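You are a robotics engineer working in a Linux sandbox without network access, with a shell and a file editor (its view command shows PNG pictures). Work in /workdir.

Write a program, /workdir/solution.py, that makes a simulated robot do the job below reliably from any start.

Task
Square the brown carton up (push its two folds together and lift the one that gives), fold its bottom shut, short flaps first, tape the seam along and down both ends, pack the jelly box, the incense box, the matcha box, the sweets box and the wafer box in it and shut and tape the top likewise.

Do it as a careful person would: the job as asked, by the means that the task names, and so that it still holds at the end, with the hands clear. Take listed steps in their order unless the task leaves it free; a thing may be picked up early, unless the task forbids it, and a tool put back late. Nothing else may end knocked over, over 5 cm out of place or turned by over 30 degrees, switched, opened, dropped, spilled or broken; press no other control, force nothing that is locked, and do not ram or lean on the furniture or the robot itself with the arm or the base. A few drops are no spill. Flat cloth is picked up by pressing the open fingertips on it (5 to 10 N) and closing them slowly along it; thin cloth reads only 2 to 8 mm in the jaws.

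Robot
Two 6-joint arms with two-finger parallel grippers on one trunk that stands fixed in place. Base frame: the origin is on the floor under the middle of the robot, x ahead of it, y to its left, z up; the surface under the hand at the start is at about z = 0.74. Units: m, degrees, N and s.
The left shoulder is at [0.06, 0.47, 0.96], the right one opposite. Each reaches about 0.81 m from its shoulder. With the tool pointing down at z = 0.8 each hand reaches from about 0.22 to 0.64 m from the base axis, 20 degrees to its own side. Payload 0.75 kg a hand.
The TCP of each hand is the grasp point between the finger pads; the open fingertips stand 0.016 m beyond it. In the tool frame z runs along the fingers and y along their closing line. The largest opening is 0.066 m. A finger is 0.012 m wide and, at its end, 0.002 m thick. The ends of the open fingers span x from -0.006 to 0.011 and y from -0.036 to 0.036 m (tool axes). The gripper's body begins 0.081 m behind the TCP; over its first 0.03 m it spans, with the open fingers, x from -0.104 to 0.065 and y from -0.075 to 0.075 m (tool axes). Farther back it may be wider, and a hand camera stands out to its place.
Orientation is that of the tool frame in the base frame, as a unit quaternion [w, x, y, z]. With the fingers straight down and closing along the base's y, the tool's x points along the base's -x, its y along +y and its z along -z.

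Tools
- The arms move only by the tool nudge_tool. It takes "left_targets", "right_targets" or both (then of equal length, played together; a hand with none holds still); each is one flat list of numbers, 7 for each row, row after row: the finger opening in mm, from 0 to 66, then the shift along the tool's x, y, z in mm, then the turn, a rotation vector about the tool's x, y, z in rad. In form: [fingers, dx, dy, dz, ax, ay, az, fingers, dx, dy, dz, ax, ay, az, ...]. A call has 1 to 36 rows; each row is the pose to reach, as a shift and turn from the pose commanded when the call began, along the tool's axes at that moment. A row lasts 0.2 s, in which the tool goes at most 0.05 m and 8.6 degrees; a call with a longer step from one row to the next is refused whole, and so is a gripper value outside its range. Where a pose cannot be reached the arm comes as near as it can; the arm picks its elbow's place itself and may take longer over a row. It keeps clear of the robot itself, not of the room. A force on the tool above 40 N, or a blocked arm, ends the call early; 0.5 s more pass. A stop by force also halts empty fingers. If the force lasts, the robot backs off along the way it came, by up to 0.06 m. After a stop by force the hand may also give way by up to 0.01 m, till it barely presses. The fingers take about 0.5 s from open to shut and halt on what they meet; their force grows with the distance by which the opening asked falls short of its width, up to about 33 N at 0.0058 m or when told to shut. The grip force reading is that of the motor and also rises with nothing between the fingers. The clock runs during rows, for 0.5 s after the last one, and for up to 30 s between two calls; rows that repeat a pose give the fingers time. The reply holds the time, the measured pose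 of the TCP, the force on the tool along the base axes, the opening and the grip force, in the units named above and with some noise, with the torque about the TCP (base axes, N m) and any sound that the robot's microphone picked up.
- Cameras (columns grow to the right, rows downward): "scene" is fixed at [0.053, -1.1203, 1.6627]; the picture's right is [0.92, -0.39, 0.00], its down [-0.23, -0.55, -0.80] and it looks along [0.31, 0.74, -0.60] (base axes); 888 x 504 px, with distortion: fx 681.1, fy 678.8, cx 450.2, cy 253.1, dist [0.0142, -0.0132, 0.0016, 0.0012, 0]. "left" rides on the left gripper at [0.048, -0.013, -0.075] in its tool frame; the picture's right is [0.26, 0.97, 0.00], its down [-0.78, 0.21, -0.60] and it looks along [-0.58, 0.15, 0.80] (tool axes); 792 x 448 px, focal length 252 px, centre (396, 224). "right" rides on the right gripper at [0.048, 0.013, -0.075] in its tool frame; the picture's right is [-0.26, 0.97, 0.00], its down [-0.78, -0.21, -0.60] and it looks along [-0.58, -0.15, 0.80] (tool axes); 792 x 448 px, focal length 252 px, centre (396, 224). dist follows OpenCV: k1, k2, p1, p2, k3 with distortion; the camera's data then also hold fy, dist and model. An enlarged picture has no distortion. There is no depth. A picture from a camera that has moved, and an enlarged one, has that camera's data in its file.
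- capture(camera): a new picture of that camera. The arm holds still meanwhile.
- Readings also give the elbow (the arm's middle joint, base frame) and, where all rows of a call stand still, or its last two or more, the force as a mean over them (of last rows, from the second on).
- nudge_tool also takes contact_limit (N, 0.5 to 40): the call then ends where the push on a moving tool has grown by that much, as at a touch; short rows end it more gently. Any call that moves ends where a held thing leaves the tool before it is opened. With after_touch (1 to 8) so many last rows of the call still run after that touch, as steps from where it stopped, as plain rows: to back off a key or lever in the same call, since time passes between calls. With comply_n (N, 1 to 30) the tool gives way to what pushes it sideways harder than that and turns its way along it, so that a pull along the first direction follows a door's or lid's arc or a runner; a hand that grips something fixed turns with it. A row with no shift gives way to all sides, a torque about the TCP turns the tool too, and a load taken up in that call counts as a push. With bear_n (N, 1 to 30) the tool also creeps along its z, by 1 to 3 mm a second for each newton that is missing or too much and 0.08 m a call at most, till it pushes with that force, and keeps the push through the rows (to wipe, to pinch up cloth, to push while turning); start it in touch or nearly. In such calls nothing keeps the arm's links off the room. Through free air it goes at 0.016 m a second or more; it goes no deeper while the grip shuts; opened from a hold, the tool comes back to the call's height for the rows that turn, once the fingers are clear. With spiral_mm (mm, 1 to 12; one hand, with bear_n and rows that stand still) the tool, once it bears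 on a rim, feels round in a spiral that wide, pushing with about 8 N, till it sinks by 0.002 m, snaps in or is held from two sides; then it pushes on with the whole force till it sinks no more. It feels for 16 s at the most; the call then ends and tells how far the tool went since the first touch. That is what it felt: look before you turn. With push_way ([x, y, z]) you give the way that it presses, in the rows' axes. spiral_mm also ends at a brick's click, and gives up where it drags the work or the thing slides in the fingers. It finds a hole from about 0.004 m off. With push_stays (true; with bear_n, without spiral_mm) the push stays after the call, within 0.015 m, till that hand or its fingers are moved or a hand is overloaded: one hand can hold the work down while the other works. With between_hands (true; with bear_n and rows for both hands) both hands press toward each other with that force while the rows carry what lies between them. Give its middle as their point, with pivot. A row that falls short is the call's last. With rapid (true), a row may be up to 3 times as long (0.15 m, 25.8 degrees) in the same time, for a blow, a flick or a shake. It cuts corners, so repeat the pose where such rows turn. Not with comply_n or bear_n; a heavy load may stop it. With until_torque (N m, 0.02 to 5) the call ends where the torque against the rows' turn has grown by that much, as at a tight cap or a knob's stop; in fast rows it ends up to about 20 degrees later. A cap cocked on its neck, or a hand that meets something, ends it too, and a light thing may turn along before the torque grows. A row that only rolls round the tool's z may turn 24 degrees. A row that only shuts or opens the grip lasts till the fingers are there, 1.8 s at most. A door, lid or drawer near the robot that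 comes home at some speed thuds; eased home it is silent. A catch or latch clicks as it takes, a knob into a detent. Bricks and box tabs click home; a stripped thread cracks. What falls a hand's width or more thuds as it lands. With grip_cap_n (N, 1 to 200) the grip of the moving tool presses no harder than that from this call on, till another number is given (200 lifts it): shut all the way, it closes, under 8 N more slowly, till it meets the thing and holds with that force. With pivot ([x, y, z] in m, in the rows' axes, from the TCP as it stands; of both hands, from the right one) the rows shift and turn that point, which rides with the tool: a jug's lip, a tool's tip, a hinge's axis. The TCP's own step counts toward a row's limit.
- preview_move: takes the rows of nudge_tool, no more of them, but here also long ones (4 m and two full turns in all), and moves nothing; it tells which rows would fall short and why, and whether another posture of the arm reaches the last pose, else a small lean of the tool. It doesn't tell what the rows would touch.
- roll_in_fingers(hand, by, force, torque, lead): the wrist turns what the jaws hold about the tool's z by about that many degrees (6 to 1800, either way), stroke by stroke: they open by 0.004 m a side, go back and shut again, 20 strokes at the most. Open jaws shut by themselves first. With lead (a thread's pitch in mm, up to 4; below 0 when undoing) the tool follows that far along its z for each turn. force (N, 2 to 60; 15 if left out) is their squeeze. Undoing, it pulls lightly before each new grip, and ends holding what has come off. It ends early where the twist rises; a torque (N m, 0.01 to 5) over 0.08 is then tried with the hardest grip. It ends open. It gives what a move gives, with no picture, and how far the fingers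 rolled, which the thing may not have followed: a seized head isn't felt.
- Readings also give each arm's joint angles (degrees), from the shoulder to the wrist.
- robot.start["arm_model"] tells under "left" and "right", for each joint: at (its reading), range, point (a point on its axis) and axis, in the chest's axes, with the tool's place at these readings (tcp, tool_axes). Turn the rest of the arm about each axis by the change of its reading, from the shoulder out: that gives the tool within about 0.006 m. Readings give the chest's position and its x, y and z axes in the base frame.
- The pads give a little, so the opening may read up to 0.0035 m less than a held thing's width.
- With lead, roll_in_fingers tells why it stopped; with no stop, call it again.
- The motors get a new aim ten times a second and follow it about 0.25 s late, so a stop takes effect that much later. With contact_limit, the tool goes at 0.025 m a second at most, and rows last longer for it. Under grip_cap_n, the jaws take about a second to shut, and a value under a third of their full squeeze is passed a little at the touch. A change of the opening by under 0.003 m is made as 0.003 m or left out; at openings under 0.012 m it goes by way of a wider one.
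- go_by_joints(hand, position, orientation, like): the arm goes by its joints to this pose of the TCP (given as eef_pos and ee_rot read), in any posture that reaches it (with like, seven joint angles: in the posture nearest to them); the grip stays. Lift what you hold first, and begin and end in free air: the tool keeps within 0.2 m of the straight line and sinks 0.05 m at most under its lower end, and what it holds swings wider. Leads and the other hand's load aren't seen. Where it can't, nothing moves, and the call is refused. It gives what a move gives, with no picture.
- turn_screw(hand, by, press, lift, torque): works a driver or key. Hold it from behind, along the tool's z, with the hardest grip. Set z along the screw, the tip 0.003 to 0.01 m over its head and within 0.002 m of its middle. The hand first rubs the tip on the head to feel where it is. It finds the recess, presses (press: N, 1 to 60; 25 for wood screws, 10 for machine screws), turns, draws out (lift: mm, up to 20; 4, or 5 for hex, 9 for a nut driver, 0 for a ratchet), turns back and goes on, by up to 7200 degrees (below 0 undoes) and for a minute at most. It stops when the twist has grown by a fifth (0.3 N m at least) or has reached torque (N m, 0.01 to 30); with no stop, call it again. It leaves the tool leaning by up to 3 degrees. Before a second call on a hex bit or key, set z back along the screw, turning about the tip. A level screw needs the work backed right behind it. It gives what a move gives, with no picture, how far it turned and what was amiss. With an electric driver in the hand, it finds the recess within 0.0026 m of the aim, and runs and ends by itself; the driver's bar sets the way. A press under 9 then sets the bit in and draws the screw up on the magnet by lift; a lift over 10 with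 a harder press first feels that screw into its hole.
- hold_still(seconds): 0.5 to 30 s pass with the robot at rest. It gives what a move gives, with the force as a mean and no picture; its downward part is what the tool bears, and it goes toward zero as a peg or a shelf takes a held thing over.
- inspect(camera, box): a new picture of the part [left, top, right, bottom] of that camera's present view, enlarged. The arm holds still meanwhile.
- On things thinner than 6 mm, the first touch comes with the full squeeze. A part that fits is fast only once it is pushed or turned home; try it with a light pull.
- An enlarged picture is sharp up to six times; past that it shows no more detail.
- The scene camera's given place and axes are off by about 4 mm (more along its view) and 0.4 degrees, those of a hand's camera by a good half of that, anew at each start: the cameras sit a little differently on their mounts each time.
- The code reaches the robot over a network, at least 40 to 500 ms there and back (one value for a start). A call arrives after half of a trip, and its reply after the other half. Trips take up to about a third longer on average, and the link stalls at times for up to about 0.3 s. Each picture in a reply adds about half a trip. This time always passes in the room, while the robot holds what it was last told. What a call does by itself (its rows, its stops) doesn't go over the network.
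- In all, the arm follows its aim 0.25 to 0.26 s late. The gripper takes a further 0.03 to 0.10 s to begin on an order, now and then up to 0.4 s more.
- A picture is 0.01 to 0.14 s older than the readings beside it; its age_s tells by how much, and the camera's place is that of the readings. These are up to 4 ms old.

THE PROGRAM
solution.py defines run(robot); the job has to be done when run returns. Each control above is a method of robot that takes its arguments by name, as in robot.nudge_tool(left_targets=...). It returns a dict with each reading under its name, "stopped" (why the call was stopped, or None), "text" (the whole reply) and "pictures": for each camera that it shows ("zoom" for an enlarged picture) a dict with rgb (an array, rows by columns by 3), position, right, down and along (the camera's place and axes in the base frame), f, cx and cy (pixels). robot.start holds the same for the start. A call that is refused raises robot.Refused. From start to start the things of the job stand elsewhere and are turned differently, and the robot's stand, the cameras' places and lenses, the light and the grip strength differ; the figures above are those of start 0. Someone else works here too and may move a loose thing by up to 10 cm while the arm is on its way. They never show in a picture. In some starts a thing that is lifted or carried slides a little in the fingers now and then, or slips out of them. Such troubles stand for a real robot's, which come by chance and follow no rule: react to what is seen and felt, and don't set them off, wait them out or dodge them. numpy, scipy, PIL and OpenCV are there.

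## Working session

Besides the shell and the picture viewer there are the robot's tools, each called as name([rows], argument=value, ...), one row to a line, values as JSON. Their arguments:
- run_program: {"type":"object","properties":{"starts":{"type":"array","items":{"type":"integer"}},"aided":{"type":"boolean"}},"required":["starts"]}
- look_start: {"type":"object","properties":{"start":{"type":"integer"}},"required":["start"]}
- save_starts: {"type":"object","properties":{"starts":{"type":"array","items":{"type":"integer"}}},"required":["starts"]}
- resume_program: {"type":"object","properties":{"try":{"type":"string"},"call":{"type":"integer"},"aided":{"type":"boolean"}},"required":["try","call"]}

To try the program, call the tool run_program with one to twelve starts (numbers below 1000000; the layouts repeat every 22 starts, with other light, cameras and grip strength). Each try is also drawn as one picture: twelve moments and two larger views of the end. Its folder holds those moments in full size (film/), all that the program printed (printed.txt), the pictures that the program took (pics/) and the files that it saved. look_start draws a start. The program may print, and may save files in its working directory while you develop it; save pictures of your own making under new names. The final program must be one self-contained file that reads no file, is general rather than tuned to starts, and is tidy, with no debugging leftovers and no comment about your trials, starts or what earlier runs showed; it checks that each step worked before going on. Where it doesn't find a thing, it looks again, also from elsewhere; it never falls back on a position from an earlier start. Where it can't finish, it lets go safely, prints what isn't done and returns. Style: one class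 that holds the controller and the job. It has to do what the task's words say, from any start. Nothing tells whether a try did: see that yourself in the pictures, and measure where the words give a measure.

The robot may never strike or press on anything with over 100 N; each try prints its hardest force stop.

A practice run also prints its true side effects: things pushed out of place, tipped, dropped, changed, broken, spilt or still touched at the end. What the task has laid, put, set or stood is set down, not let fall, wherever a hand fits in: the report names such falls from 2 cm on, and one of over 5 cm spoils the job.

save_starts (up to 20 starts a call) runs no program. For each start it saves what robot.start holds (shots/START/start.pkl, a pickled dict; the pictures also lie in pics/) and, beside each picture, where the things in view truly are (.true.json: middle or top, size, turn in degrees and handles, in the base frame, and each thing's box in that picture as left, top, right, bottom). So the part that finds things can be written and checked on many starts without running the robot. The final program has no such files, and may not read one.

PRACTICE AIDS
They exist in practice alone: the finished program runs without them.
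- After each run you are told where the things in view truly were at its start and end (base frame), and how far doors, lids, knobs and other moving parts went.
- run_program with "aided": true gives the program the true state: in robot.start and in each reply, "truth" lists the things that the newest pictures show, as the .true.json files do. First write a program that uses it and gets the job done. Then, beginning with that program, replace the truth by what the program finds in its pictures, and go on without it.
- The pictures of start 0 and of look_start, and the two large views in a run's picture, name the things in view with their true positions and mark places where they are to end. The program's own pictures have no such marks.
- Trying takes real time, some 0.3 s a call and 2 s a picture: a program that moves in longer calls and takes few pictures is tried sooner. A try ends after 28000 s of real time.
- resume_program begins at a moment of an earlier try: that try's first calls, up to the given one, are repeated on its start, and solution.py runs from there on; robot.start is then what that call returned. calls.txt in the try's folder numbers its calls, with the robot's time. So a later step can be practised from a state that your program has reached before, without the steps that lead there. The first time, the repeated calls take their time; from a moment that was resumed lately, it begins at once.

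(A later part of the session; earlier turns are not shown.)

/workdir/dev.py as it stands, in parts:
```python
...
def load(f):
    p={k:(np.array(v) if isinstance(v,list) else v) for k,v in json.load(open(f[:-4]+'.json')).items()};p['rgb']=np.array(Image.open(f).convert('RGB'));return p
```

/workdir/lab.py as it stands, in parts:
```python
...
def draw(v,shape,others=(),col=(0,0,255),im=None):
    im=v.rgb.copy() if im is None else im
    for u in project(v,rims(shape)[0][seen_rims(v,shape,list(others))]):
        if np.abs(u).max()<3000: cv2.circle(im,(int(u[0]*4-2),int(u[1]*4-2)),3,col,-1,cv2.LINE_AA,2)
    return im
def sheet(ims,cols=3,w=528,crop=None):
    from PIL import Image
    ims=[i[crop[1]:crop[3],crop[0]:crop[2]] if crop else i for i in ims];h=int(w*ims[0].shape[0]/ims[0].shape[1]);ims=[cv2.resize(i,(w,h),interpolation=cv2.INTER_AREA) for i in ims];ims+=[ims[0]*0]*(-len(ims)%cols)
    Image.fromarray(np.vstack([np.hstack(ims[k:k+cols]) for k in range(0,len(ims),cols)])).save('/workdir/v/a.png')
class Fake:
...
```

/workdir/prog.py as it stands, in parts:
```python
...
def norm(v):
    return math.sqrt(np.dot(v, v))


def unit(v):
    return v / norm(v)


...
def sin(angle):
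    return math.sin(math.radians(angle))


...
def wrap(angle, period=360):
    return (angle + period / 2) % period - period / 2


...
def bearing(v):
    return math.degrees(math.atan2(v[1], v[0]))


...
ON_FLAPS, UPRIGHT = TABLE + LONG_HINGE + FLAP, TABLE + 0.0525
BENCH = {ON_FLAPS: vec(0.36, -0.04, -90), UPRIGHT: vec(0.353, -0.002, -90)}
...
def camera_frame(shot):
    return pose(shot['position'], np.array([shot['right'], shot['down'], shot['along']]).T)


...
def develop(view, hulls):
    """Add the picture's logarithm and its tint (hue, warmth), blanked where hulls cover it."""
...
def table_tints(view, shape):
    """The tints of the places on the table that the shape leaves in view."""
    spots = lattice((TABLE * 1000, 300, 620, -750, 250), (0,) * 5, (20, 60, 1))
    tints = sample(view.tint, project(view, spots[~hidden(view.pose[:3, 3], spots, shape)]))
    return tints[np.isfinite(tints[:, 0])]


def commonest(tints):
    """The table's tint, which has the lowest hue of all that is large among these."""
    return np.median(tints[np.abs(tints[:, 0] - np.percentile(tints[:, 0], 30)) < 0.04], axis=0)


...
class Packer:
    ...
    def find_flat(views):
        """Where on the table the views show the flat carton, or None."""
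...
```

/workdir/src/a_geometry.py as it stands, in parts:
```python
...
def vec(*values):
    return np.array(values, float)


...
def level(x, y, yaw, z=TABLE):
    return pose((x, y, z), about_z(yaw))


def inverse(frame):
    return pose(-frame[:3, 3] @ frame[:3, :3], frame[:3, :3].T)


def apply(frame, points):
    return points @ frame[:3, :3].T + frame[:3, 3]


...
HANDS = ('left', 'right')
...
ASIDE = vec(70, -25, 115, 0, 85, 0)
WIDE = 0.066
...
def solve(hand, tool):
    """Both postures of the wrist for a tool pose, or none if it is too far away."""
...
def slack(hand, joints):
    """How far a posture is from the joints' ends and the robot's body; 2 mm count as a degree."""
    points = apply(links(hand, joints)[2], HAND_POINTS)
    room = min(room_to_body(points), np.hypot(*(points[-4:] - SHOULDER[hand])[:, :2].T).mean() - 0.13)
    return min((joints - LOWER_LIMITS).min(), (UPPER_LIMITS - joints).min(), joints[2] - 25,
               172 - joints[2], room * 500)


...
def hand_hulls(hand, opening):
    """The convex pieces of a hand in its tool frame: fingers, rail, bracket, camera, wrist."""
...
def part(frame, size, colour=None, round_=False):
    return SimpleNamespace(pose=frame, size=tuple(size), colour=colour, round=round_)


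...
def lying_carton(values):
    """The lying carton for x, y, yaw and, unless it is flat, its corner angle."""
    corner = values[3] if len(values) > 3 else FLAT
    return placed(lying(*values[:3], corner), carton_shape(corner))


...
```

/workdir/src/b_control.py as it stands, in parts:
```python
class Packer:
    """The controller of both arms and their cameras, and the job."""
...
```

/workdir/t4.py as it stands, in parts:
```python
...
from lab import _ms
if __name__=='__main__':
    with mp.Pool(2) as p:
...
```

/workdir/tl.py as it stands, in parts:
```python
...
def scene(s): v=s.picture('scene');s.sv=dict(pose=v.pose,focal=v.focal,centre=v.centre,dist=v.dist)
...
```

```bash
cd /workdir && cat src/a_vision.py
```

```text
# ---------------------------------------------------------------- pictures

# Hue and warmth against the table, and how far each may be off.
COLOURS = {'carton': (0.095, 0.02, 0.055, 0.25), 'label': (0.11, -0.37, 0.15, 0.2),
           'jelly': (1.0, -0.25, 0.33, 0.3), 'incense': (0.23, -1.1, 0.3, 0.42),
           'matcha': (-0.68, -0.35, 0.33, 0.3), 'sweets': (0.56, -0.16, 0.2, 0.25),
           'wafer': (-0.43, 0.7, 0.22, 0.33), 'red': (0.95, 0.65, 0.4, 0.38),
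           'tape': (-0.12, 0.67, 0.17, 0.3)}


def camera_frame(shot):
    return pose(shot['position'], np.array([shot['right'], shot['down'], shot['along']]).T)


def pixels(view, local):
    """Where points, given in the camera's frame, fall in the picture."""
    flat = local[..., :2] / np.maximum(local[..., 2:], 1e-3)
    if view.dist is not None:
        squared = np.minimum((flat * flat).sum(-1, keepdims=True), 1.5)
        flat = flat * (1 + view.dist[0] * squared + view.dist[1] * squared ** 2)
    return flat * view.focal + view.centre


def project(view, points):
    return pixels(view, apply(inverse(view.pose), points))


def sample(image, places):
    """The image's values at these pixel places, not a number outside of it."""
    flat = places.reshape(-1, 2).astype(np.float32) - 0.5
    grid = np.resize(flat, (len(flat) // 1000 + 1, 1000, 2))
    values = cv2.remap(image, grid, None, cv2.INTER_LINEAR, borderValue=(math.nan,) * 4)
    return values.reshape((-1,) + image.shape[2:])[:len(flat)].reshape(
        places.shape[:-1] + image.shape[2:])


def develop(view, hulls):
    """Add the picture's logarithm and its tint (hue, warmth), blanked where hulls cover it."""
    mask = np.zeros(view.rgb.shape[:2], np.uint8)
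    for hull in hulls:
        local = apply(inverse(view.pose), hull)
        local = local[local[:, 2] > 0.008]
        if len(local) > 2:
            corners = np.clip(pixels(view, local), -5000, 5000).astype(np.int32)
            cv2.fillConvexPoly(mask, cv2.convexHull(corners), 1)
    view.log = np.log(view.rgb.astype(np.float32) + 6)
    view.log[cv2.dilate(mask, np.ones((9, 9), np.uint8)) > 0] = math.nan
    view.tint = cv2.GaussianBlur(view.log, (0, 0), 1.0) @ np.float32([[1, 1], [-1.9, 0], [0.9, -1]])
    return view


def table_tints(view, shape):
    """The tints of the places on the table that the shape leaves in view."""
    spots = lattice((TABLE * 1000, 300, 620, -750, 250), (0,) * 5, (20, 60, 1))
    tints = sample(view.tint, project(view, spots[~hidden(view.pose[:3, 3], spots, shape)]))
    return tints[np.isfinite(tints[:, 0])]


def commonest(tints):
    """The table's tint, which has the lowest hue of all that is large among these."""
    return np.median(tints[np.abs(tints[:, 0] - np.percentile(tints[:, 0], 30)) < 0.04], axis=0)


def likeness(tints, colours):
    """How well each tint, taken against the table's, goes with a row from COLOURS."""
    return np.exp(-0.5 * (((tints - colours[..., :2]) / colours[..., 2:]) ** 2).sum(-1) ** 2)


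@functools.lru_cache(None)
def rim(size, round_):
    """Rows of a point on the rim of a face, the way out of the face there and its normal."""
    half, rows = np.divide(size, 2), []
    if round_:
        return np.array([(heading(angle) * half + Z * half, heading(angle), Z)
                         for angle in range(0, 360, 10)])
    for a, b, c in itertools.permutations(range(3)):
        if min(size[b], size[c]) > 0.01:
            normal, out, along = np.eye(3)[[a, b, c]]
            spots = np.linspace(0.004 - half[c], half[c] - 0.004, int(size[c] / 0.008) + 1)
            rows += [((i * normal + k * out) * half + along * spot, k * out, i * normal)
                     for i in (1, -1) for k in (1, -1) for spot in spots]
    return np.array(rows)


def rims(shape):
    """The rim points of all the parts, with their ways out and their normals."""
    rows = [rim(tuple(np.round(p.size, 4)), p.round) @ p.pose[:3, :3].T for p in shape]
    points = np.concatenate([row[:, 0] + p.pose[:3, 3] for row, p in zip(rows, shape)])
    rows = np.concatenate(rows)
    return points, rows[:, 1], rows[:, 2]


def hidden(eyes, points, shape):
    """Which of the points a part of the shape hides from the eye."""
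    covered = np.zeros(len(points), bool)
    for p in shape:
        back, half = inverse(p.pose), np.multiply(p.size, (0.37, 0.37, 0.5) if p.round else 0.5)
        start = apply(back, eyes)
        ray = apply(back, points) - start + 1e-12
        a, b = (-half - start) / ray, (half - start) / ray
        near, far = np.minimum(a, b).max(1), np.maximum(a, b).min(1)
        covered |= (near < far) & (near < 1) & (far > 0)
    return covered


def seen_rims(view, shape, others):
    """The numbers of the rim points that show as an edge in the view."""
    points, outs, normals = rims(shape)
    eye = view.pose[:3, 3]
    sight = eye - points
    chosen = np.flatnonzero((sight * normals).sum(1) > 0.2 * np.linalg.norm(sight, axis=1))
    points, outs, normals = points[chosen], outs[chosen], normals[chosen]
    beyond = points + 0.002 * outs - 0.0015 * normals
    return chosen[~hidden(eye, points - 0.001 * outs + 0.0005 * normals, shape + others)
                  & ~hidden(beyond + 1e-5, beyond, shape)]


def colour_scores(view, shape, others, motions, margin):
    """For each motion of the shape, how well the picture has its colours and only inside of it."""
    chosen = seen_rims(view, shape, others)
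    chosen = chosen[::len(chosen) // 160 + 1]
    points, outs, _ = (rows[chosen] for rows in rims(shape))
    colours = np.concatenate([[COLOURS[p.colour]] * len(rims([p])[0]) for p in shape])[chosen]
    eye, outside = view.pose[:3, 3], points + margin * outs
    free = ~hidden(eye, 3 * outside - 2 * eye, shape)
    points = np.r_[points - min(margin, 0.007) * outs, outside[free]].astype(np.float32)
    colours = np.r_[colours, colours[free]].astype(np.float32)
    signs = np.r_[np.ones(len(free)), -np.ones(free.sum())] / max(len(free), 1)
    scores = []
    for some in np.array_split((inverse(view.pose) @ motions).astype(np.float32),
                               len(motions) // 1000 + 1):
        local = points @ some[:, :3, :3].transpose(0, 2, 1) + some[:, None, :3, 3]
        like = likeness(sample(view.tint, pixels(view, local)) - view.table, colours)
        scores.append(np.nan_to_num(like - 0.3 * (signs > 0)) @ signs)
    return np.concatenate(scores)


def trace_lines(view):
    """Add maps that tell for twelve directions where a line runs, loosely and closely."""
    x, y = np.meshgrid(*[np.arange(-7, 8, dtype=np.float32)] * 2)
    slopes = []
    for angle in range(0, 180, 15):
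        along, across = x * cos(angle) + y * sin(angle), y * cos(angle) - x * sin(angle)
        kernel = across * np.exp(-0.5 * ((along / 3) ** 2 + across ** 2))
        slopes.append(np.linalg.norm(cv2.filter2D(np.nan_to_num(view.log), -1, kernel), axis=2)
                      / (kernel * across).sum())
    blank = cv2.dilate(np.isnan(view.log[..., 0]).astype(np.uint8), np.ones((9, 9))) > 0
    blank[[0, -1]] = blank[:, [0, -1]] = True
    steepest, direction = np.max(slopes, axis=0), np.argmax(slopes, axis=0)
    ridge = cv2.morphologyEx(steepest, cv2.MORPH_TOPHAT, np.ones((7, 7), np.uint8))
    strength = np.clip((ridge - 0.8 * np.percentile(steepest[~blank], 30) - 0.004) / 0.018, 0, 1)
    strength *= steepest > 0.7 * cv2.dilate(steepest, np.ones((3, 3)))
    view.lines = [np.array([~blank * (cv2.dilate(strength * ((direction - k + 1) % 12 < 3),
                                                 np.ones((size, size))) - 0.35) for k in range(12)])
                  for size in (7, 3)]
    return view


def board_scores(view, boards, covers, motions, margin):
    """For each motion and each thin board, how much of its outline the picture shows."""
    eye, rows = view.pose[:3, 3], []
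    for p in boards:
        half = np.divide(p.size, 2)
        outline = np.array([(side * half * out + spot * along, along)
                            for along, out in ((X, Y), (Y, X)) for side in (1, -1)
                            for spot in np.arange(0.005 - half @ along, half @ along, 0.008)])
        outline = outline @ p.pose[:3, :3].T + (p.pose[:3, 3], 0 * X)
        rest = [other for other in covers if other is not p]
        rows.append(outline[~hidden(eye, outline[:, 0] + 0.008 * unit(eye - p.pose[:3, 3]), rest)])
    points, alongs = np.concatenate(rows).astype(np.float32).transpose(1, 0, 2)
    owners = np.repeat(np.eye(len(rows), dtype=np.float32), list(map(len, rows)), axis=0)
    lines, scores = view.lines[margin < 0.005], []
    for some in np.array_split((inverse(view.pose) @ motions).astype(np.float32),
                               len(motions) // 1000 + 1):
        places, ahead = (pixels(view, ends @ some[:, :3, :3].transpose(0, 2, 1) + some[:, None, :3, 3])
                         for ends in (points, points + 0.002 * alongs))
        right, down = (ahead - places).transpose(2, 0, 1)
        column, row = np.clip(places, 0, np.subtract(lines.shape[:0:-1], 1)).astype(int).transpose(2, 0, 1)
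        direction = np.round(np.degrees(np.arctan2(down, right)) / 15).astype(int) % 12
        scores.append(lines[direction, row, column] * np.minimum(np.hypot(right, down), 1) @ owners)
    return np.concatenate(scores)


def line_scores(view, shape, others, motions=np.eye(4)[None], margin=0):
    return board_scores(view, shape, shape + others, motions, margin).sum(1)


def loose_scores(view, shape, others, motions, margin):
    """Like line_scores for a carton's body, and for the best of several sets of upper flaps."""
    scores = board_scores(view, shape, shape[:12] + others, motions, margin)
    flaps = scores[:, 8:].reshape(len(motions), -1, 4)
    return scores[:, :8].sum(1) + np.maximum(flaps.max(1), 0).sum(1)


def search(model, guess, reach, step, views, others=(), scoring=colour_scores):
    """The best score on a grid of x, y and yaw, the first three of the model's values."""
    xs, ys, yaws = (guess[k] + step[k] * np.arange(-(reach[k] // step[k]), reach[k] // step[k] + 1)
                    for k in range(3))
    places = np.array(list(itertools.product(xs, ys)))
    motions = np.tile(np.eye(4), (len(places), 1, 1))
    motions[:, :2, 3] = places - guess[:2]
    best = (-math.inf, guess)
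    for yaw in yaws:
        shape = model(vec(*guess[:2], yaw, *guess[3:]))
        scores = sum(scoring(view, shape, list(others), motions, max(0.004, 0.7 * step[0]))
                     for view in views)
        if scores.max() > best[0]:
            best = (scores.max(), vec(*places[scores.argmax()], yaw, *guess[3:]))
    return best


def match_edges(view, shape, others, window):
    """For the rim points in view, the first clear edge that a path out of the face crosses."""
    chosen = seen_rims(view, shape, others)
    points, outs, normals = (rows[chosen] for rows in rims(shape))
    places = project(view, points)
    along = project(view, points + 1e-3 * np.cross(normals, outs)) - places
    along /= np.linalg.norm(along, axis=1, keepdims=True) + 1e-9
    across = along[:, ::-1] * (1, -1)
    across *= np.sign(((project(view, points + 1e-3 * outs) - places) * across).sum(1))[:, None]
    scale = view.focal[0] / norm(shape[0].pose[:3, 3] - view.pose[:3, 3])
    half = max(window * scale, 2.0) + 1
    track = np.arange(-half, half + 0.01, 0.5)
    line = places[:, None] + across[:, None] * track[:, None]
    profile = sum(sample(view.log, line + k * along[:, None]) for k in (-1.5, 0, 1.5)) / 3
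    clear = np.isfinite(profile).all((1, 2))
    slope = 2 * np.linalg.norm(
        gaussian_filter1d(np.nan_to_num(profile), 1.0, axis=1, order=1, mode='nearest'), axis=2)
    before, here, after = slope[:, :-2], slope[:, 1:-1], slope[:, 2:]
    peaks = (here > before) & (here >= after) & (here > np.maximum(0.05, 0.3 * slope.max(1))[:, None])
    found = np.flatnonzero(clear & peaks.any(1))
    at = found, peaks[found].argmax(1)
    step = track[at[1] + 1] + 0.25 * (before - after)[at] / (before - 2 * here + after)[at]
    return SimpleNamespace(view=view, chosen=chosen[found], across=across[found], scale=scale,
                           places=places[found] + across[found] * step[:, None], tried=clear.sum())


def misses(match, points):
    return ((project(match.view, points[match.chosen]) - match.places) * match.across).sum(1)


def fit(model, guess, spread, views, others=(), windows=(0.008, 0.005, 0.003, 0.002)):
    """Fit the shape model(values) to the edges in the views, from a guess with this spread.

    Gives the values, their information matrix, and how many rim points were looked at and
    what share of these lie on an edge.
    """
    guess, spread = np.array(guess, float), np.array(spread, float)
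    scaled = np.zeros(len(guess))
    for window in windows:
        shape = model(guess + scaled * spread)
        matches = [match_edges(view, shape, list(others), window) for view in views]

        def residuals(trial):
            points = rims(model(guess + trial * spread))[0]
            return np.concatenate([misses(m, points) / max(window * m.scale / 5, 0.6)
                                   for m in matches] + [trial])
        solution = least_squares(residuals, scaled, loss='cauchy', max_nfev=12)
        scaled = solution.x
    tried, good = sum(m.tried for m in matches), (np.abs(solution.fun[:-len(guess)]) < 2).sum()
    return SimpleNamespace(values=guess + scaled * spread, tried=tried, share=good / max(tried, 1),
                           information=solution.jac.T @ solution.jac / np.outer(spread, spread))


def locate(model, guess, reach, views, others=(), step=0.012):
    """Search by colour, coarsely and finely, and then fit the edges."""
    turn = math.degrees(step / norm(vec(*envelope(np.eye(4), model(0 * guess)).size[:2]))) * 2
    _, guess = search(model, guess, reach, (step, step, turn), views, others)
    score, guess = search(model, guess, (step, step, turn), (0.003, 0.003, turn / 4), views, others)
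    found = fit(model, guess, (0.004, 0.004, 4), views, others, (0.005, 0.003, 0.002))
    found.score = score
    return found


def match_lying(expected, reach, corners, views, others):
    """The lying carton, which is within reach of the expected one and has about one of these
    corner angles."""
    options = []
    for corner in corners:
        _, guess = search(lying_carton, vec(*expected[:3], corner), reach, (0.012, 0.012, 5), views, others)
        options.append(search(lying_carton, guess, (0.012, 0.012, 5), (0.004, 0.004, 1.6), views, others))
    score, guess = max(options, key=lambda option: option[0])
    if guess[3] > FLAT:
        views = [trace_lines(view) for view in views]
        options = []
        for corner in np.arange(max(guess[3] - 15, 5), guess[3] + 16, 2):
            slide = heading(guess[2]) * WIDTH * (cos(guess[3]) - cos(corner)) / 2
            options.append(search(lying_carton, vec(*guess[:3] + slide, corner), (0.016, 0.016, 3),
                                  (0.002, 0.002, 1.5), views, others, line_scores))
        guess = max(options, key=lambda option: option[0])[1]
        found = fit(lying_carton, guess, (0.003, 0.003, 1.5, 2), views, others, (0.004, 0.003, 0.002))
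    else:
        found = fit(lying_carton, guess, (0.008, 0.008, 3, 0.01), views, others,
                    (0.012, 0.008, 0.005, 0.003, 0.002))
    found.score = score
    return found


def tape_contrasts(views, carton, points):
    """For each view, how much warmer the carton is at these points than on both sides of them."""
    warmths = [[sample(view.tint, project(view, apply(carton, points + aside * Y)))[:, 1]
                for aside in (0, -0.05, 0.05)] for view in views]
    return np.array([middle - np.fmax(near, far) for middle, near, far in warmths])


def tape_share(views, carton):
    """On how much of the seam the views show tape."""
    seam = np.array([(along, across, LONG_HINGE + 0.005) for along in np.linspace(-0.095, 0.095, 12)
                     for across in (-0.005, 0.005)])
    contrasts = tape_contrasts(views, carton, seam)
    seen = contrasts[np.isfinite(contrasts)]
    return np.mean(seen > 0.3) if len(seen) >= len(seam) else 0.0


def match_standing(height, expected, reach, views, others):
    """The score in the poorest view and the values of the standing carton, which is within
    reach of the expected ones."""
    model = functools.partial(standing_carton, height)

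    def any_flaps(values):
        shapes = [model(np.r_[values[:4], flaps]) for flaps in FLAP_STATES]
        return shapes[0][:4] + shapes[0][8:] + [p for shape in shapes for p in shape[4:8]]

    def score(shape, rest):
        return sum(line_scores(view, shape, rest)[0] for view in views)

    def support(k, angle):
        shape = model(np.r_[values[:k], angle, values[k + 1:]])
        if k == 3:
            return score(shape, others) - 0.5 * abs(angle - expected[k])
        return score([shape.pop(k)], shape + others) + 9 * math.exp(-((angle - expected[k]) / 12) ** 2)

    def sheared(corner):
        guess = np.r_[values[:3], corner, values[4:]]
        score, found = search(any_flaps, guess, (0.0201, 0.0201, 4), (0.004, 0.004, 2), views, others,
                              loose_scores)
        return score - 0.5 * abs(corner - expected[3]), tuple(found)

    corners = range(54, 127, 4) if height == ON_FLAPS else [90]
    values = search(any_flaps, expected, reach, (0.008, 0.008, 4), views, others, loose_scores)[1]
    values = vec(*max(map(sheared, corners))[1])
    for guide, scoring in ((any_flaps, loose_scores), (model, line_scores)):
        values = search(guide, values, (0.0041, 0.0041, 3), (0.002, 0.002, 1), views, others, scoring)[1]
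        taped = tape_share(views, level(*values[:3], height)) > 0.5
        for k in (4, 6, 5, 7):
            covered = taped or k % 2 and min(values[4], values[6]) >= FOLDED
            values[k] = 88 if covered else max(range(-46, 97, 2), key=functools.partial(support, k))
        values[3] = max(values[3] + vec(-4, -2, 0, 2, 4), key=functools.partial(support, 3))
    values = fit(model, values, (0.003, 0.003, 1.5, 2) + (0.5 if taped else 3,) * 4, views, others,
                 (0.004, 0.003, 0.002)).values
    return min(line_scores(view, model(values), others)[0] for view in views), values
```

```bash
cd /workdir && cat > /tmp/a.py <<'EOF'
from lab import *
from PIL import Image
import glob
F=sorted(glob.glob('runs/112_start100/pics/*.png'))
F=[f for f in F if int(f.split('/')[-1][:3])>0][:12]
sheet([np.array(Image.open(f).convert('RGB').resize((792,448))) for f in F],cols=3,w=600)
EOF
python - < /tmp/a.py; cat runs/112_start100/pics/011_left.json | tr -d ' \n'; echo; cat runs/112_start100/pics/007_scene.json | tr -d ' \n'
```

```text
{"position":[0.1886,-0.1783,1.0234],"right":[-0.5278,-0.8122,-0.2483],"down":[-0.7407,0.5833,-0.3335],"along":[0.4157,0.0079,-0.9094],"f":252.2,"cx":396.0,"cy":224.0,"age_s":0.036}
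{"position":[-0.2616,-0.8977,1.5864],"right":[0.7688,-0.6394,0.0],"down":[-0.3827,-0.4601,-0.8012],"along":[0.5123,0.616,-0.5985],"f":681.1,"cx":450.2,"cy":253.1,"fy":678.8,"dist":[0.0142,-0.0132,0.0016,0.0012,0],"model":"radial","age_s":0.067}
```

View /workdir/v/a.png

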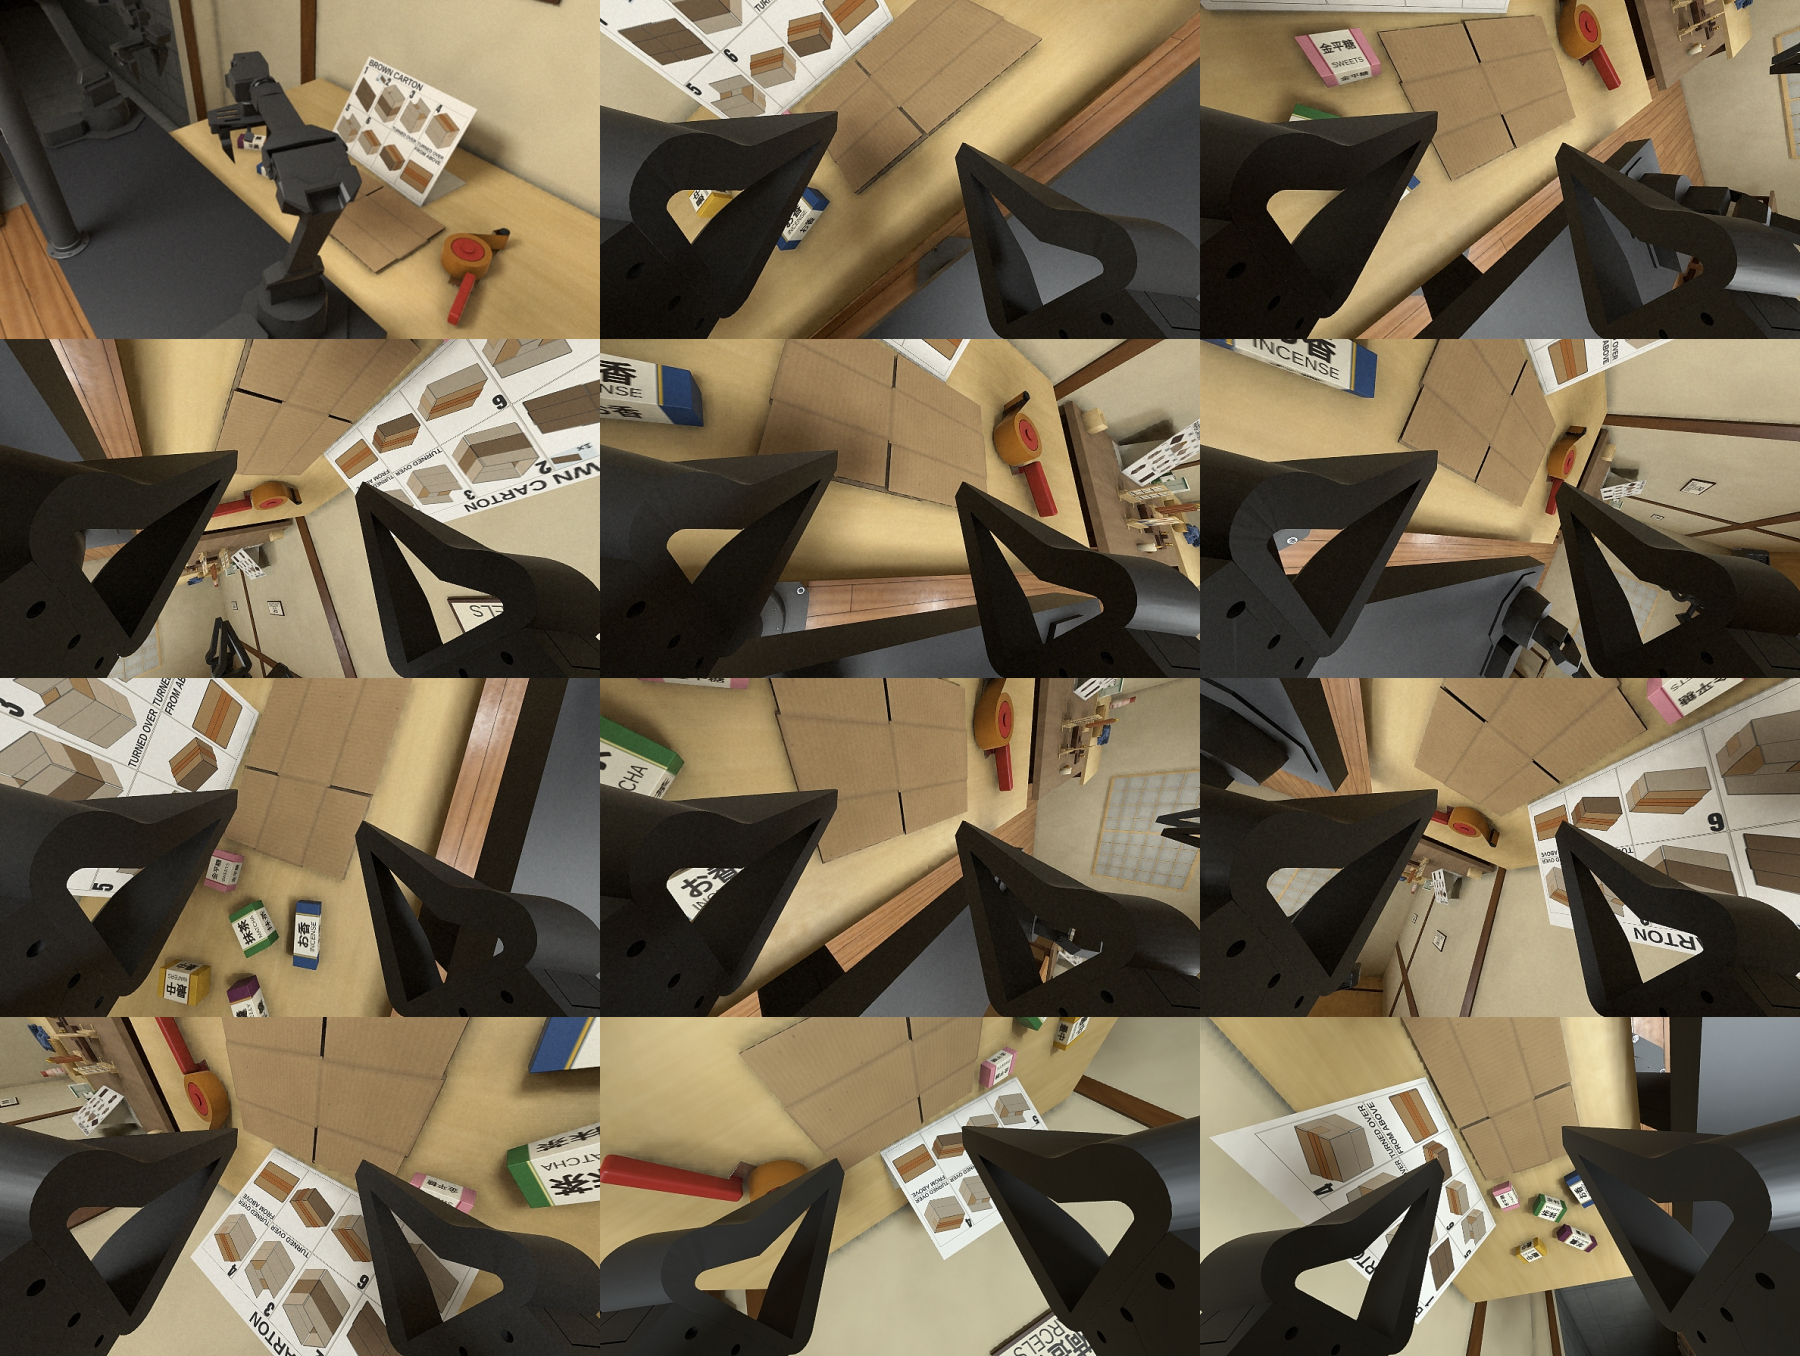

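```bash
cd /workdir && grep -n "ASIDE\|^HOME" src/*.py | head; sed -n '/^def lying(/,/^def standing_carton/p' src/a_geometry.py; cat >> lab.py <<'EOF'

def picview(f,s=None,posture=ASIDE):
    "a view from a plain run's picture (hand's own mask only; arms at posture for the scene)"
    import json;from PIL import Image
    d=json.load(open(f[:-4]+'.json'));name=f[:-4].split('_')[-1]
    v=SimpleNamespace(name=name,given=camera_frame(d),pose=camera_frame(d),rgb=np.array(Image.open(f).convert('RGB')),focal=vec(d['f'],d.get('fy',d['f'])),centre=vec(d['cx'],d['cy']),dist=d.get('dist'))
    s=s or Packer(Fake(0))
    if name in HANDS:
        tool=v.given@inverse(s.arms[name].mount);Q=solve(name,tool);v.joints=min(Q,key=lambda q:-slack(name,q)) if Q else None
        hulls=[apply(tool,h) for h in hand_hulls(name,WIDE)]
    else: hulls=[h for hand in HANDS for h in s.hulls(hand,posture,WIDE)]
    develop(v,hulls);return v
EOF
cat > /tmp/a.py <<'EOF'
from lab import *
room=[part(level(0.5, -0.2, 0), (0.6, 1.4, 0.16))]
ims=[]
for f in sorted(glob.glob('runs/112_start100/pics/*scene.png'))[1:]:
    v=picview(f);v.table=commonest(table_tints(v,[]));fl=Packer.find_flat([v]);print(f,fl,v.table)
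    im=v.rgb.copy();im[np.isnan(v.log[...,0])]//=2
    ims.append(draw(v,lying_carton(fl),im=im))
sheet(ims[:2],cols=2,w=888)
EOF
python - < /tmp/a.py
```

```text
src/a_geometry.py:152:HOME = vec(0, -25, 115, 0, 85, 0)
src/a_geometry.py:153:ASIDE = vec(70, -25, 115, 0, 85, 0)
src/b_control.py:422:        self.go_home(*HANDS, posture=ASIDE)
src/f_square.py:28:                self.go_home(*HANDS, posture=ASIDE)
def lying(x, y, yaw, corner):
    """The carton's frame when it lies on its first wall, whose middle is at x, y."""
    slant = heading(corner) * WIDTH / 2
    return level(x, y, yaw) @ pose((slant[0], 0, slant[1] + BOARD), axes(-Y, X))


def lying_carton(values):
    """The lying carton for x, y, yaw and, unless it is flat, its corner angle."""
    corner = values[3] if len(values) > 3 else FLAT
    return placed(lying(*values[:3], corner), carton_shape(corner))


def standing_carton(height, values):
runs/112_start100/pics/007_scene.png [ 0.4634 -0.3511 85.331 ] [-0.1906  0.5955]
runs/112_start100/pics/079_scene.png [ 0.4635 -0.3512 85.386 ] [-0.1898  0.5956]
runs/112_start100/pics/139_scene.png [  0.4811  -0.1964 -97.6569] [-0.1915  0.5987]
```

View /workdir/v/a.png

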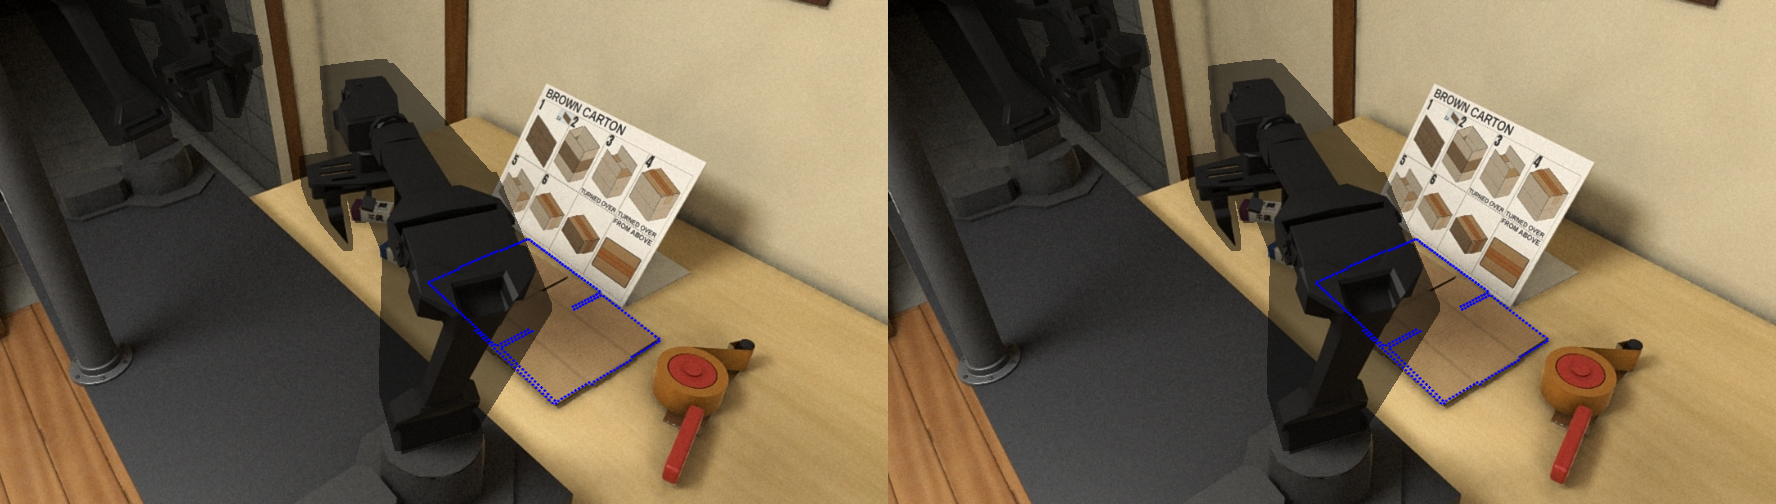

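```bash
cd /workdir && cat > check.py <<'EOF'
"sheet of a plain run's proof pictures: bottom tails, contents, top tails"
from lab import *
import json
from PIL import Image
def proofs(run):
    tails,inside=[],[]
    for f in sorted(glob.glob(f'/workdir/runs/{run}/pics/*.png'),key=lambda f:int(f.split('/')[-1].split('_')[0])):
        if 'scene' in f: continue
        T=camera_frame(json.load(open(f[:-4]+'.json')));eye=T[:3,3];ray=T[:3,:3]@unit(vec(0,-.48,1));n=int(f.split('/')[-1].split('_')[0])
        if n<250: continue
        if ray[2]<-.2:
            for h in (UPRIGHT,ON_FLAPS):
                d=(h-eye[2])/ray[2];p=eye+d*ray
                if .24<d<.35 and -ray[2]<sin(50) and .085<norm(p[:2]-(.39,-.14))<.16 and abs(wrap(bearing(p-(.39,-.14,0))+38,180))<25: tails.append((n,f));break
        if 'left' in f and abs(T[2,2]+.8)<.06 and 1.0<eye[2]<1.06 and norm(eye[:2]-BENCH[UPRIGHT][:2])<.09: inside.append((n,f))
    return tails,inside
def check(*runs,w=360):
    ims=[]
    for run in runs:
        tails,inside=proofs(run);m=inside[-1][0] if inside else 1e9
        row=[x for x in tails if x[0]<m][-2:]+inside[-1:]+[x for x in tails if x[0]>m][-2:];print(run,[x[0] for x in tails],m)
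        for n,f in row:
            im=np.array(Image.open(f).convert('RGB'));im=im[:330,150:650].copy() if n==m else im[:264,196:596].copy();im=cv2.resize(im,(500,330));cv2.putText(im,f'{run.split("start")[1]}:{n}',(5,25),0,.9,(255,255,0),2);ims.append(im)
        ims+=[np.zeros((330,500,3),np.uint8)]*(5-len(row))
    sheet(ims,cols=5,w=w)
if __name__=='__main__': check(*[f'{sys.argv[1]}_start{k}' for k in sys.argv[2:]])
EOF
python check.py 112 101 102 103 104 105 106 107 108 109
```

```text
112_start101 [445, 448, 719, 721] 624
112_start102 [384, 387, 655, 658] 563
112_start103 [396, 400, 738, 741] 574
112_start104 [390, 392, 666, 668] 570
112_start105 [425, 427, 732] 636
112_start106 [432, 708] 1000000000.0
112_start107 [362, 365, 706, 709] 575
112_start108 [386, 388, 658, 660] 564
112_start109 [420, 422, 936, 938] 843
```

View /workdir/v/a.png

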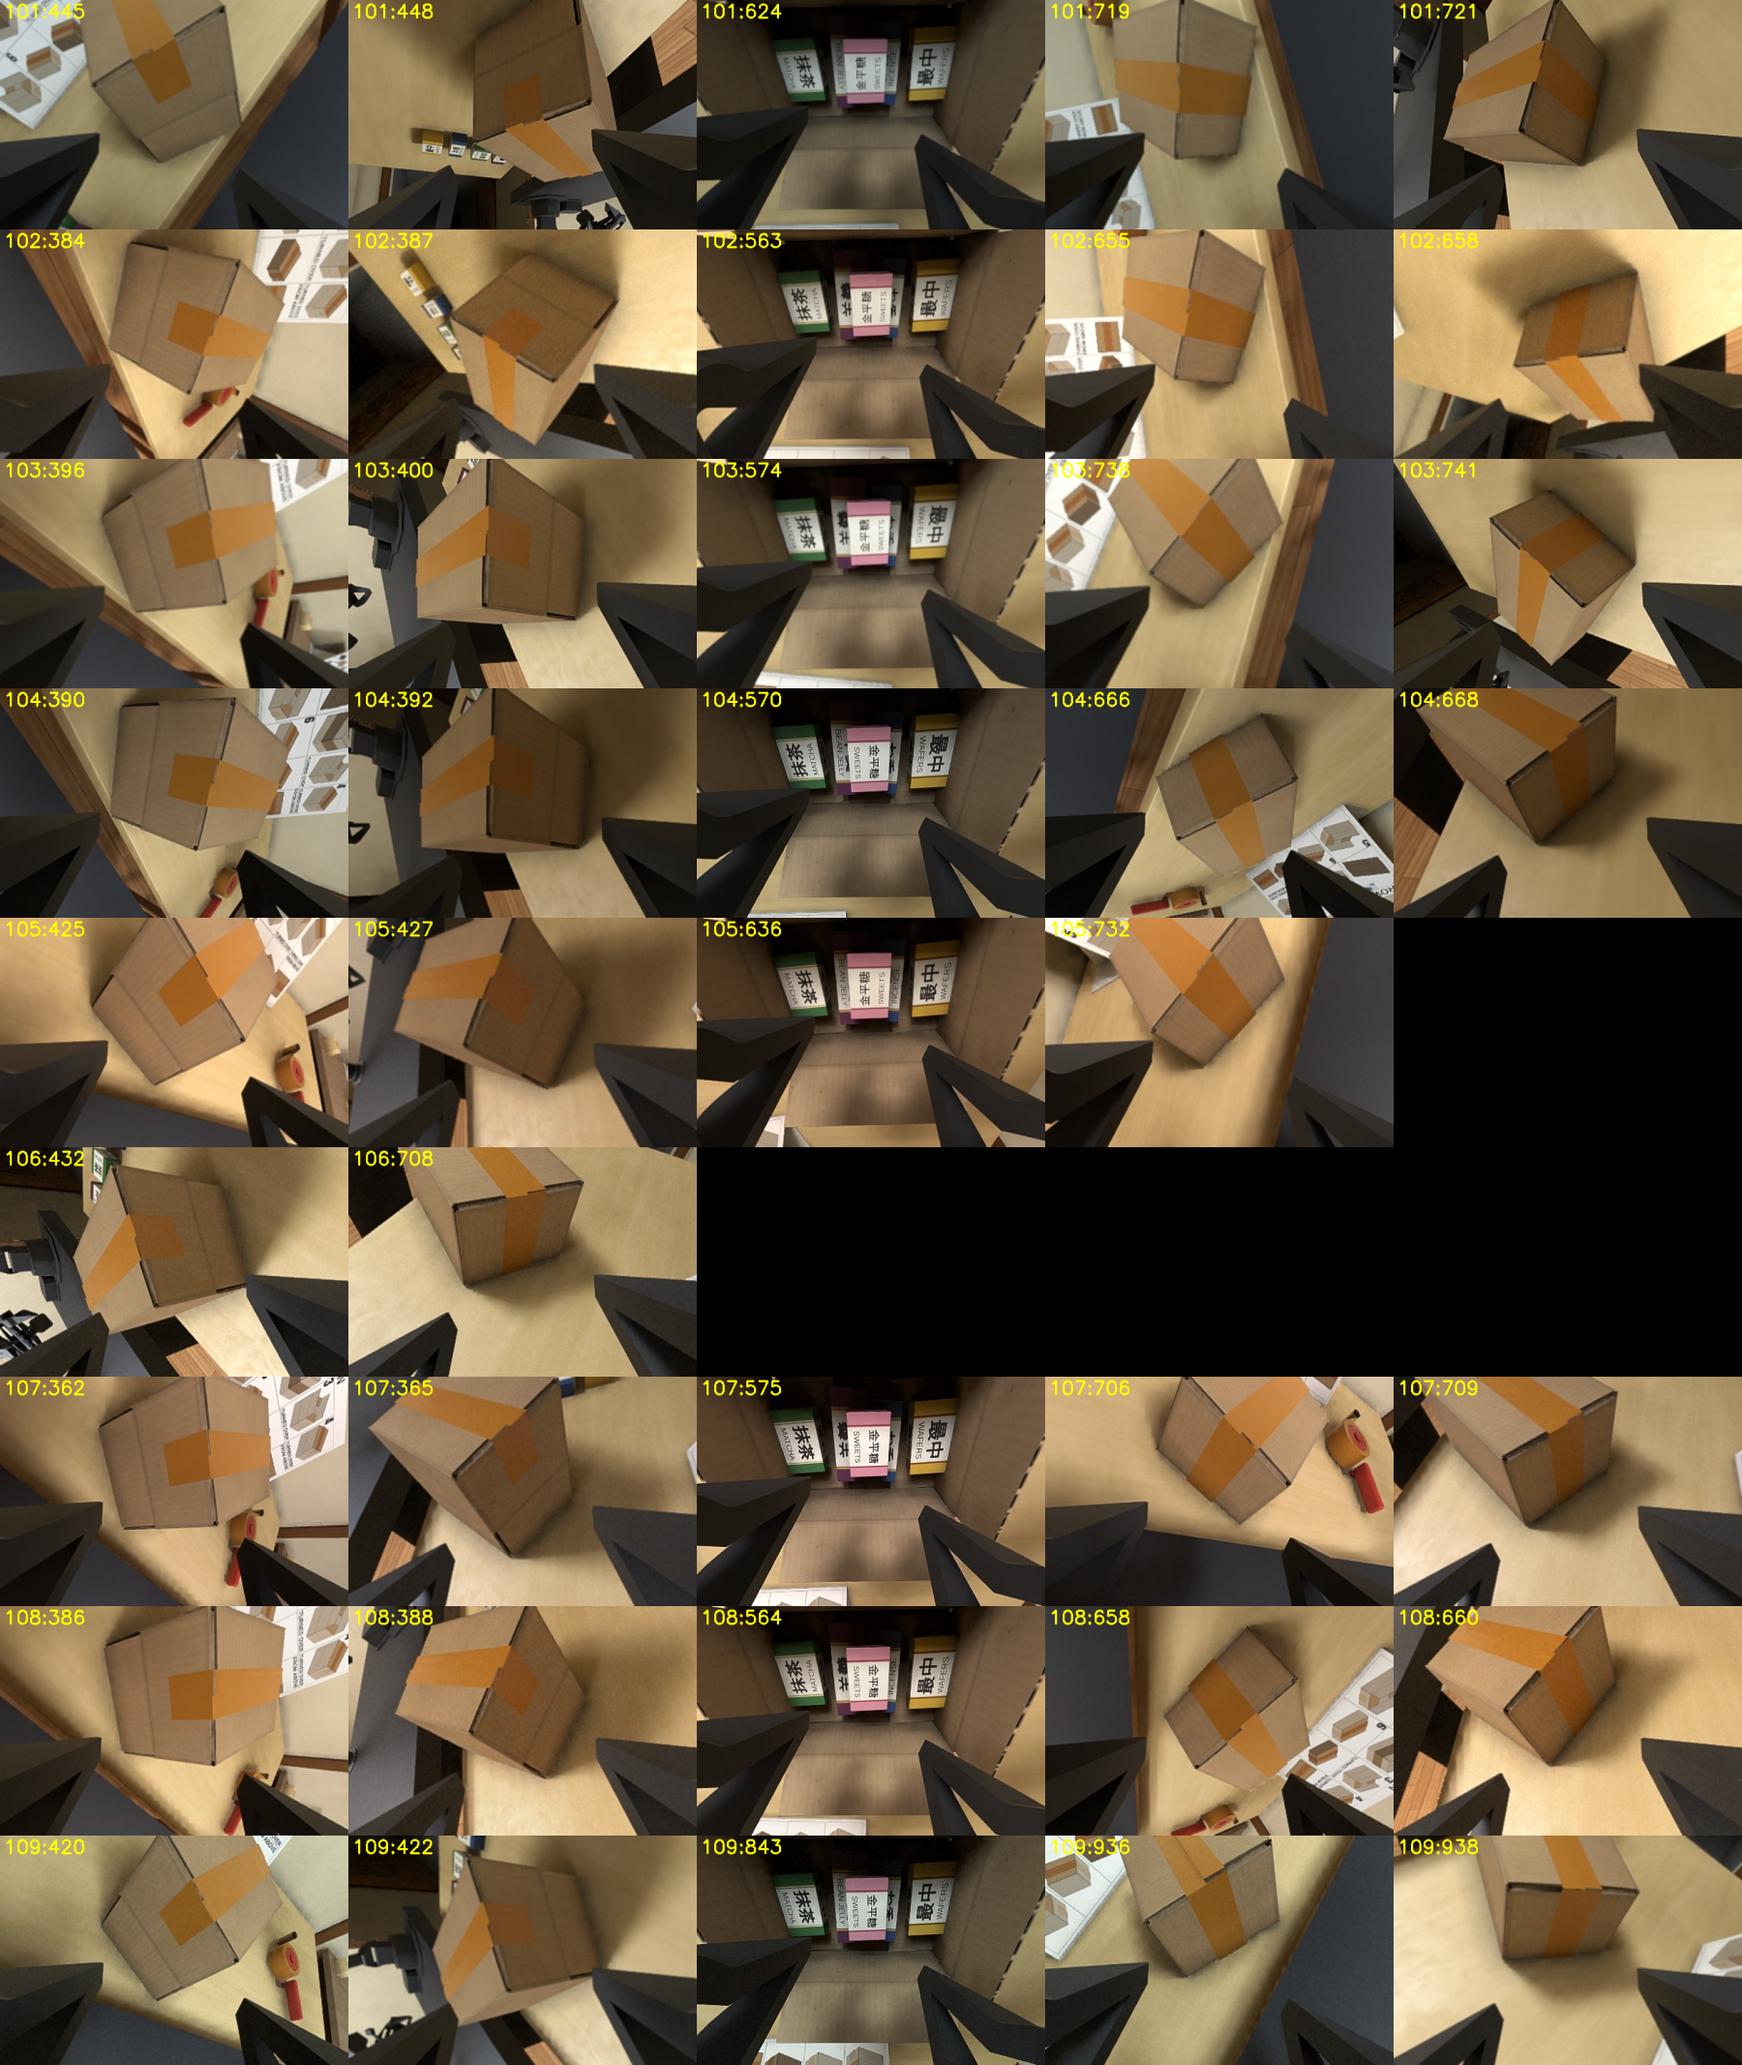

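```bash
cd /workdir && sed -i 's/if .24<d<.35 and -ray\[2\]<sin(50) and .085<norm(p\[:2\]-(.39,-.14))<.16 and abs(wrap(bearing(p-(.39,-.14,0))+38,180))<25/if .23<d<.37 and -ray[2]<sin(53) and .07<norm(p[:2]-(.39,-.14))<.18 and abs(wrap(bearing(p-(.39,-.14,0))+38,180))<32/; s/1.0<eye\[2\]<1.06 and norm(eye\[:2\]-BENCH\[UPRIGHT\]\[:2\])<.09/.98<eye[2]<1.08 and norm(eye[:2]-BENCH[UPRIGHT][:2])<.12/' check.py && python check.py 112 105 106 && cp v/a.png v/b.png && cat > /tmp/a.py <<'EOF'
from lab import *
from PIL import Image
import json
F=sorted(glob.glob('runs/112_start109/pics/*.png'),key=lambda f:int(f.split('/')[-1].split('_')[0]))
print(' '.join(f.split('/')[-1][:-4].replace('_left','L').replace('_right','R').replace('_scene','S') for f in F))
EOF
python - < /tmp/a.py
```

```text
112_start105 [425, 427, 479, 681, 732, 734] 636
112_start106 [430, 432, 706, 708] 1000000000.0
000S 000L 000R 007S 012L 016L 019L 023L 026L 029L 032L 034L 037L 042R 045R 049R 053R 057R 061R 063R 066R 068R 071R 073R 078S 082L 086R 089L 092L 101L 103L 105L 114L 116L 118L 128L 130L 132L 142L 145L 147L 149L 159L 163R 164R 170R 171R 173R 176R 184R 188L 190L 199L 208R 217R 224R 232R 235L 238L 242L 244L 246L 251R 254R 256R 261R 264R 286L 289R 303L 305R 317L 319R 328L 330R 364L 366R 375L 377R 383R 385R 390R 395R 414R 416L 418R 420L 422R 433L 435R 453L 455R 464L 466R 473L 475R 480L 482L 495L 511L 514L 517L 520L 522L 524L 526L 529S 532L 535R 537R 540L 542L 545R 548L 551R 555L 558R 560L 564L 566L 568L 570L 573S 576L 579R 581R 584L 586L 589R 592L 595R 599L 601R 604L 608L 610L 612L 614L 617S 620L 623R 625R 628L 630L 633R 636L 639R 643L 645R 647L 652L 654L 656L 658L 661S 664L 667R 669R 672L 674L 677R 680L 683R 687L 689R 692L 696L 698L 700L 702L 705S 708L 711R 713R 716L 718L 721R 724L 726L 728L 741L 758L 774L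 790L 793L 795L 808L 810L 812L 826L 828L 830L 843L 851L 853R 884L 886R 894L 896R 900R 902R 908R 913R 930R 932L 934R 936L 938R
```

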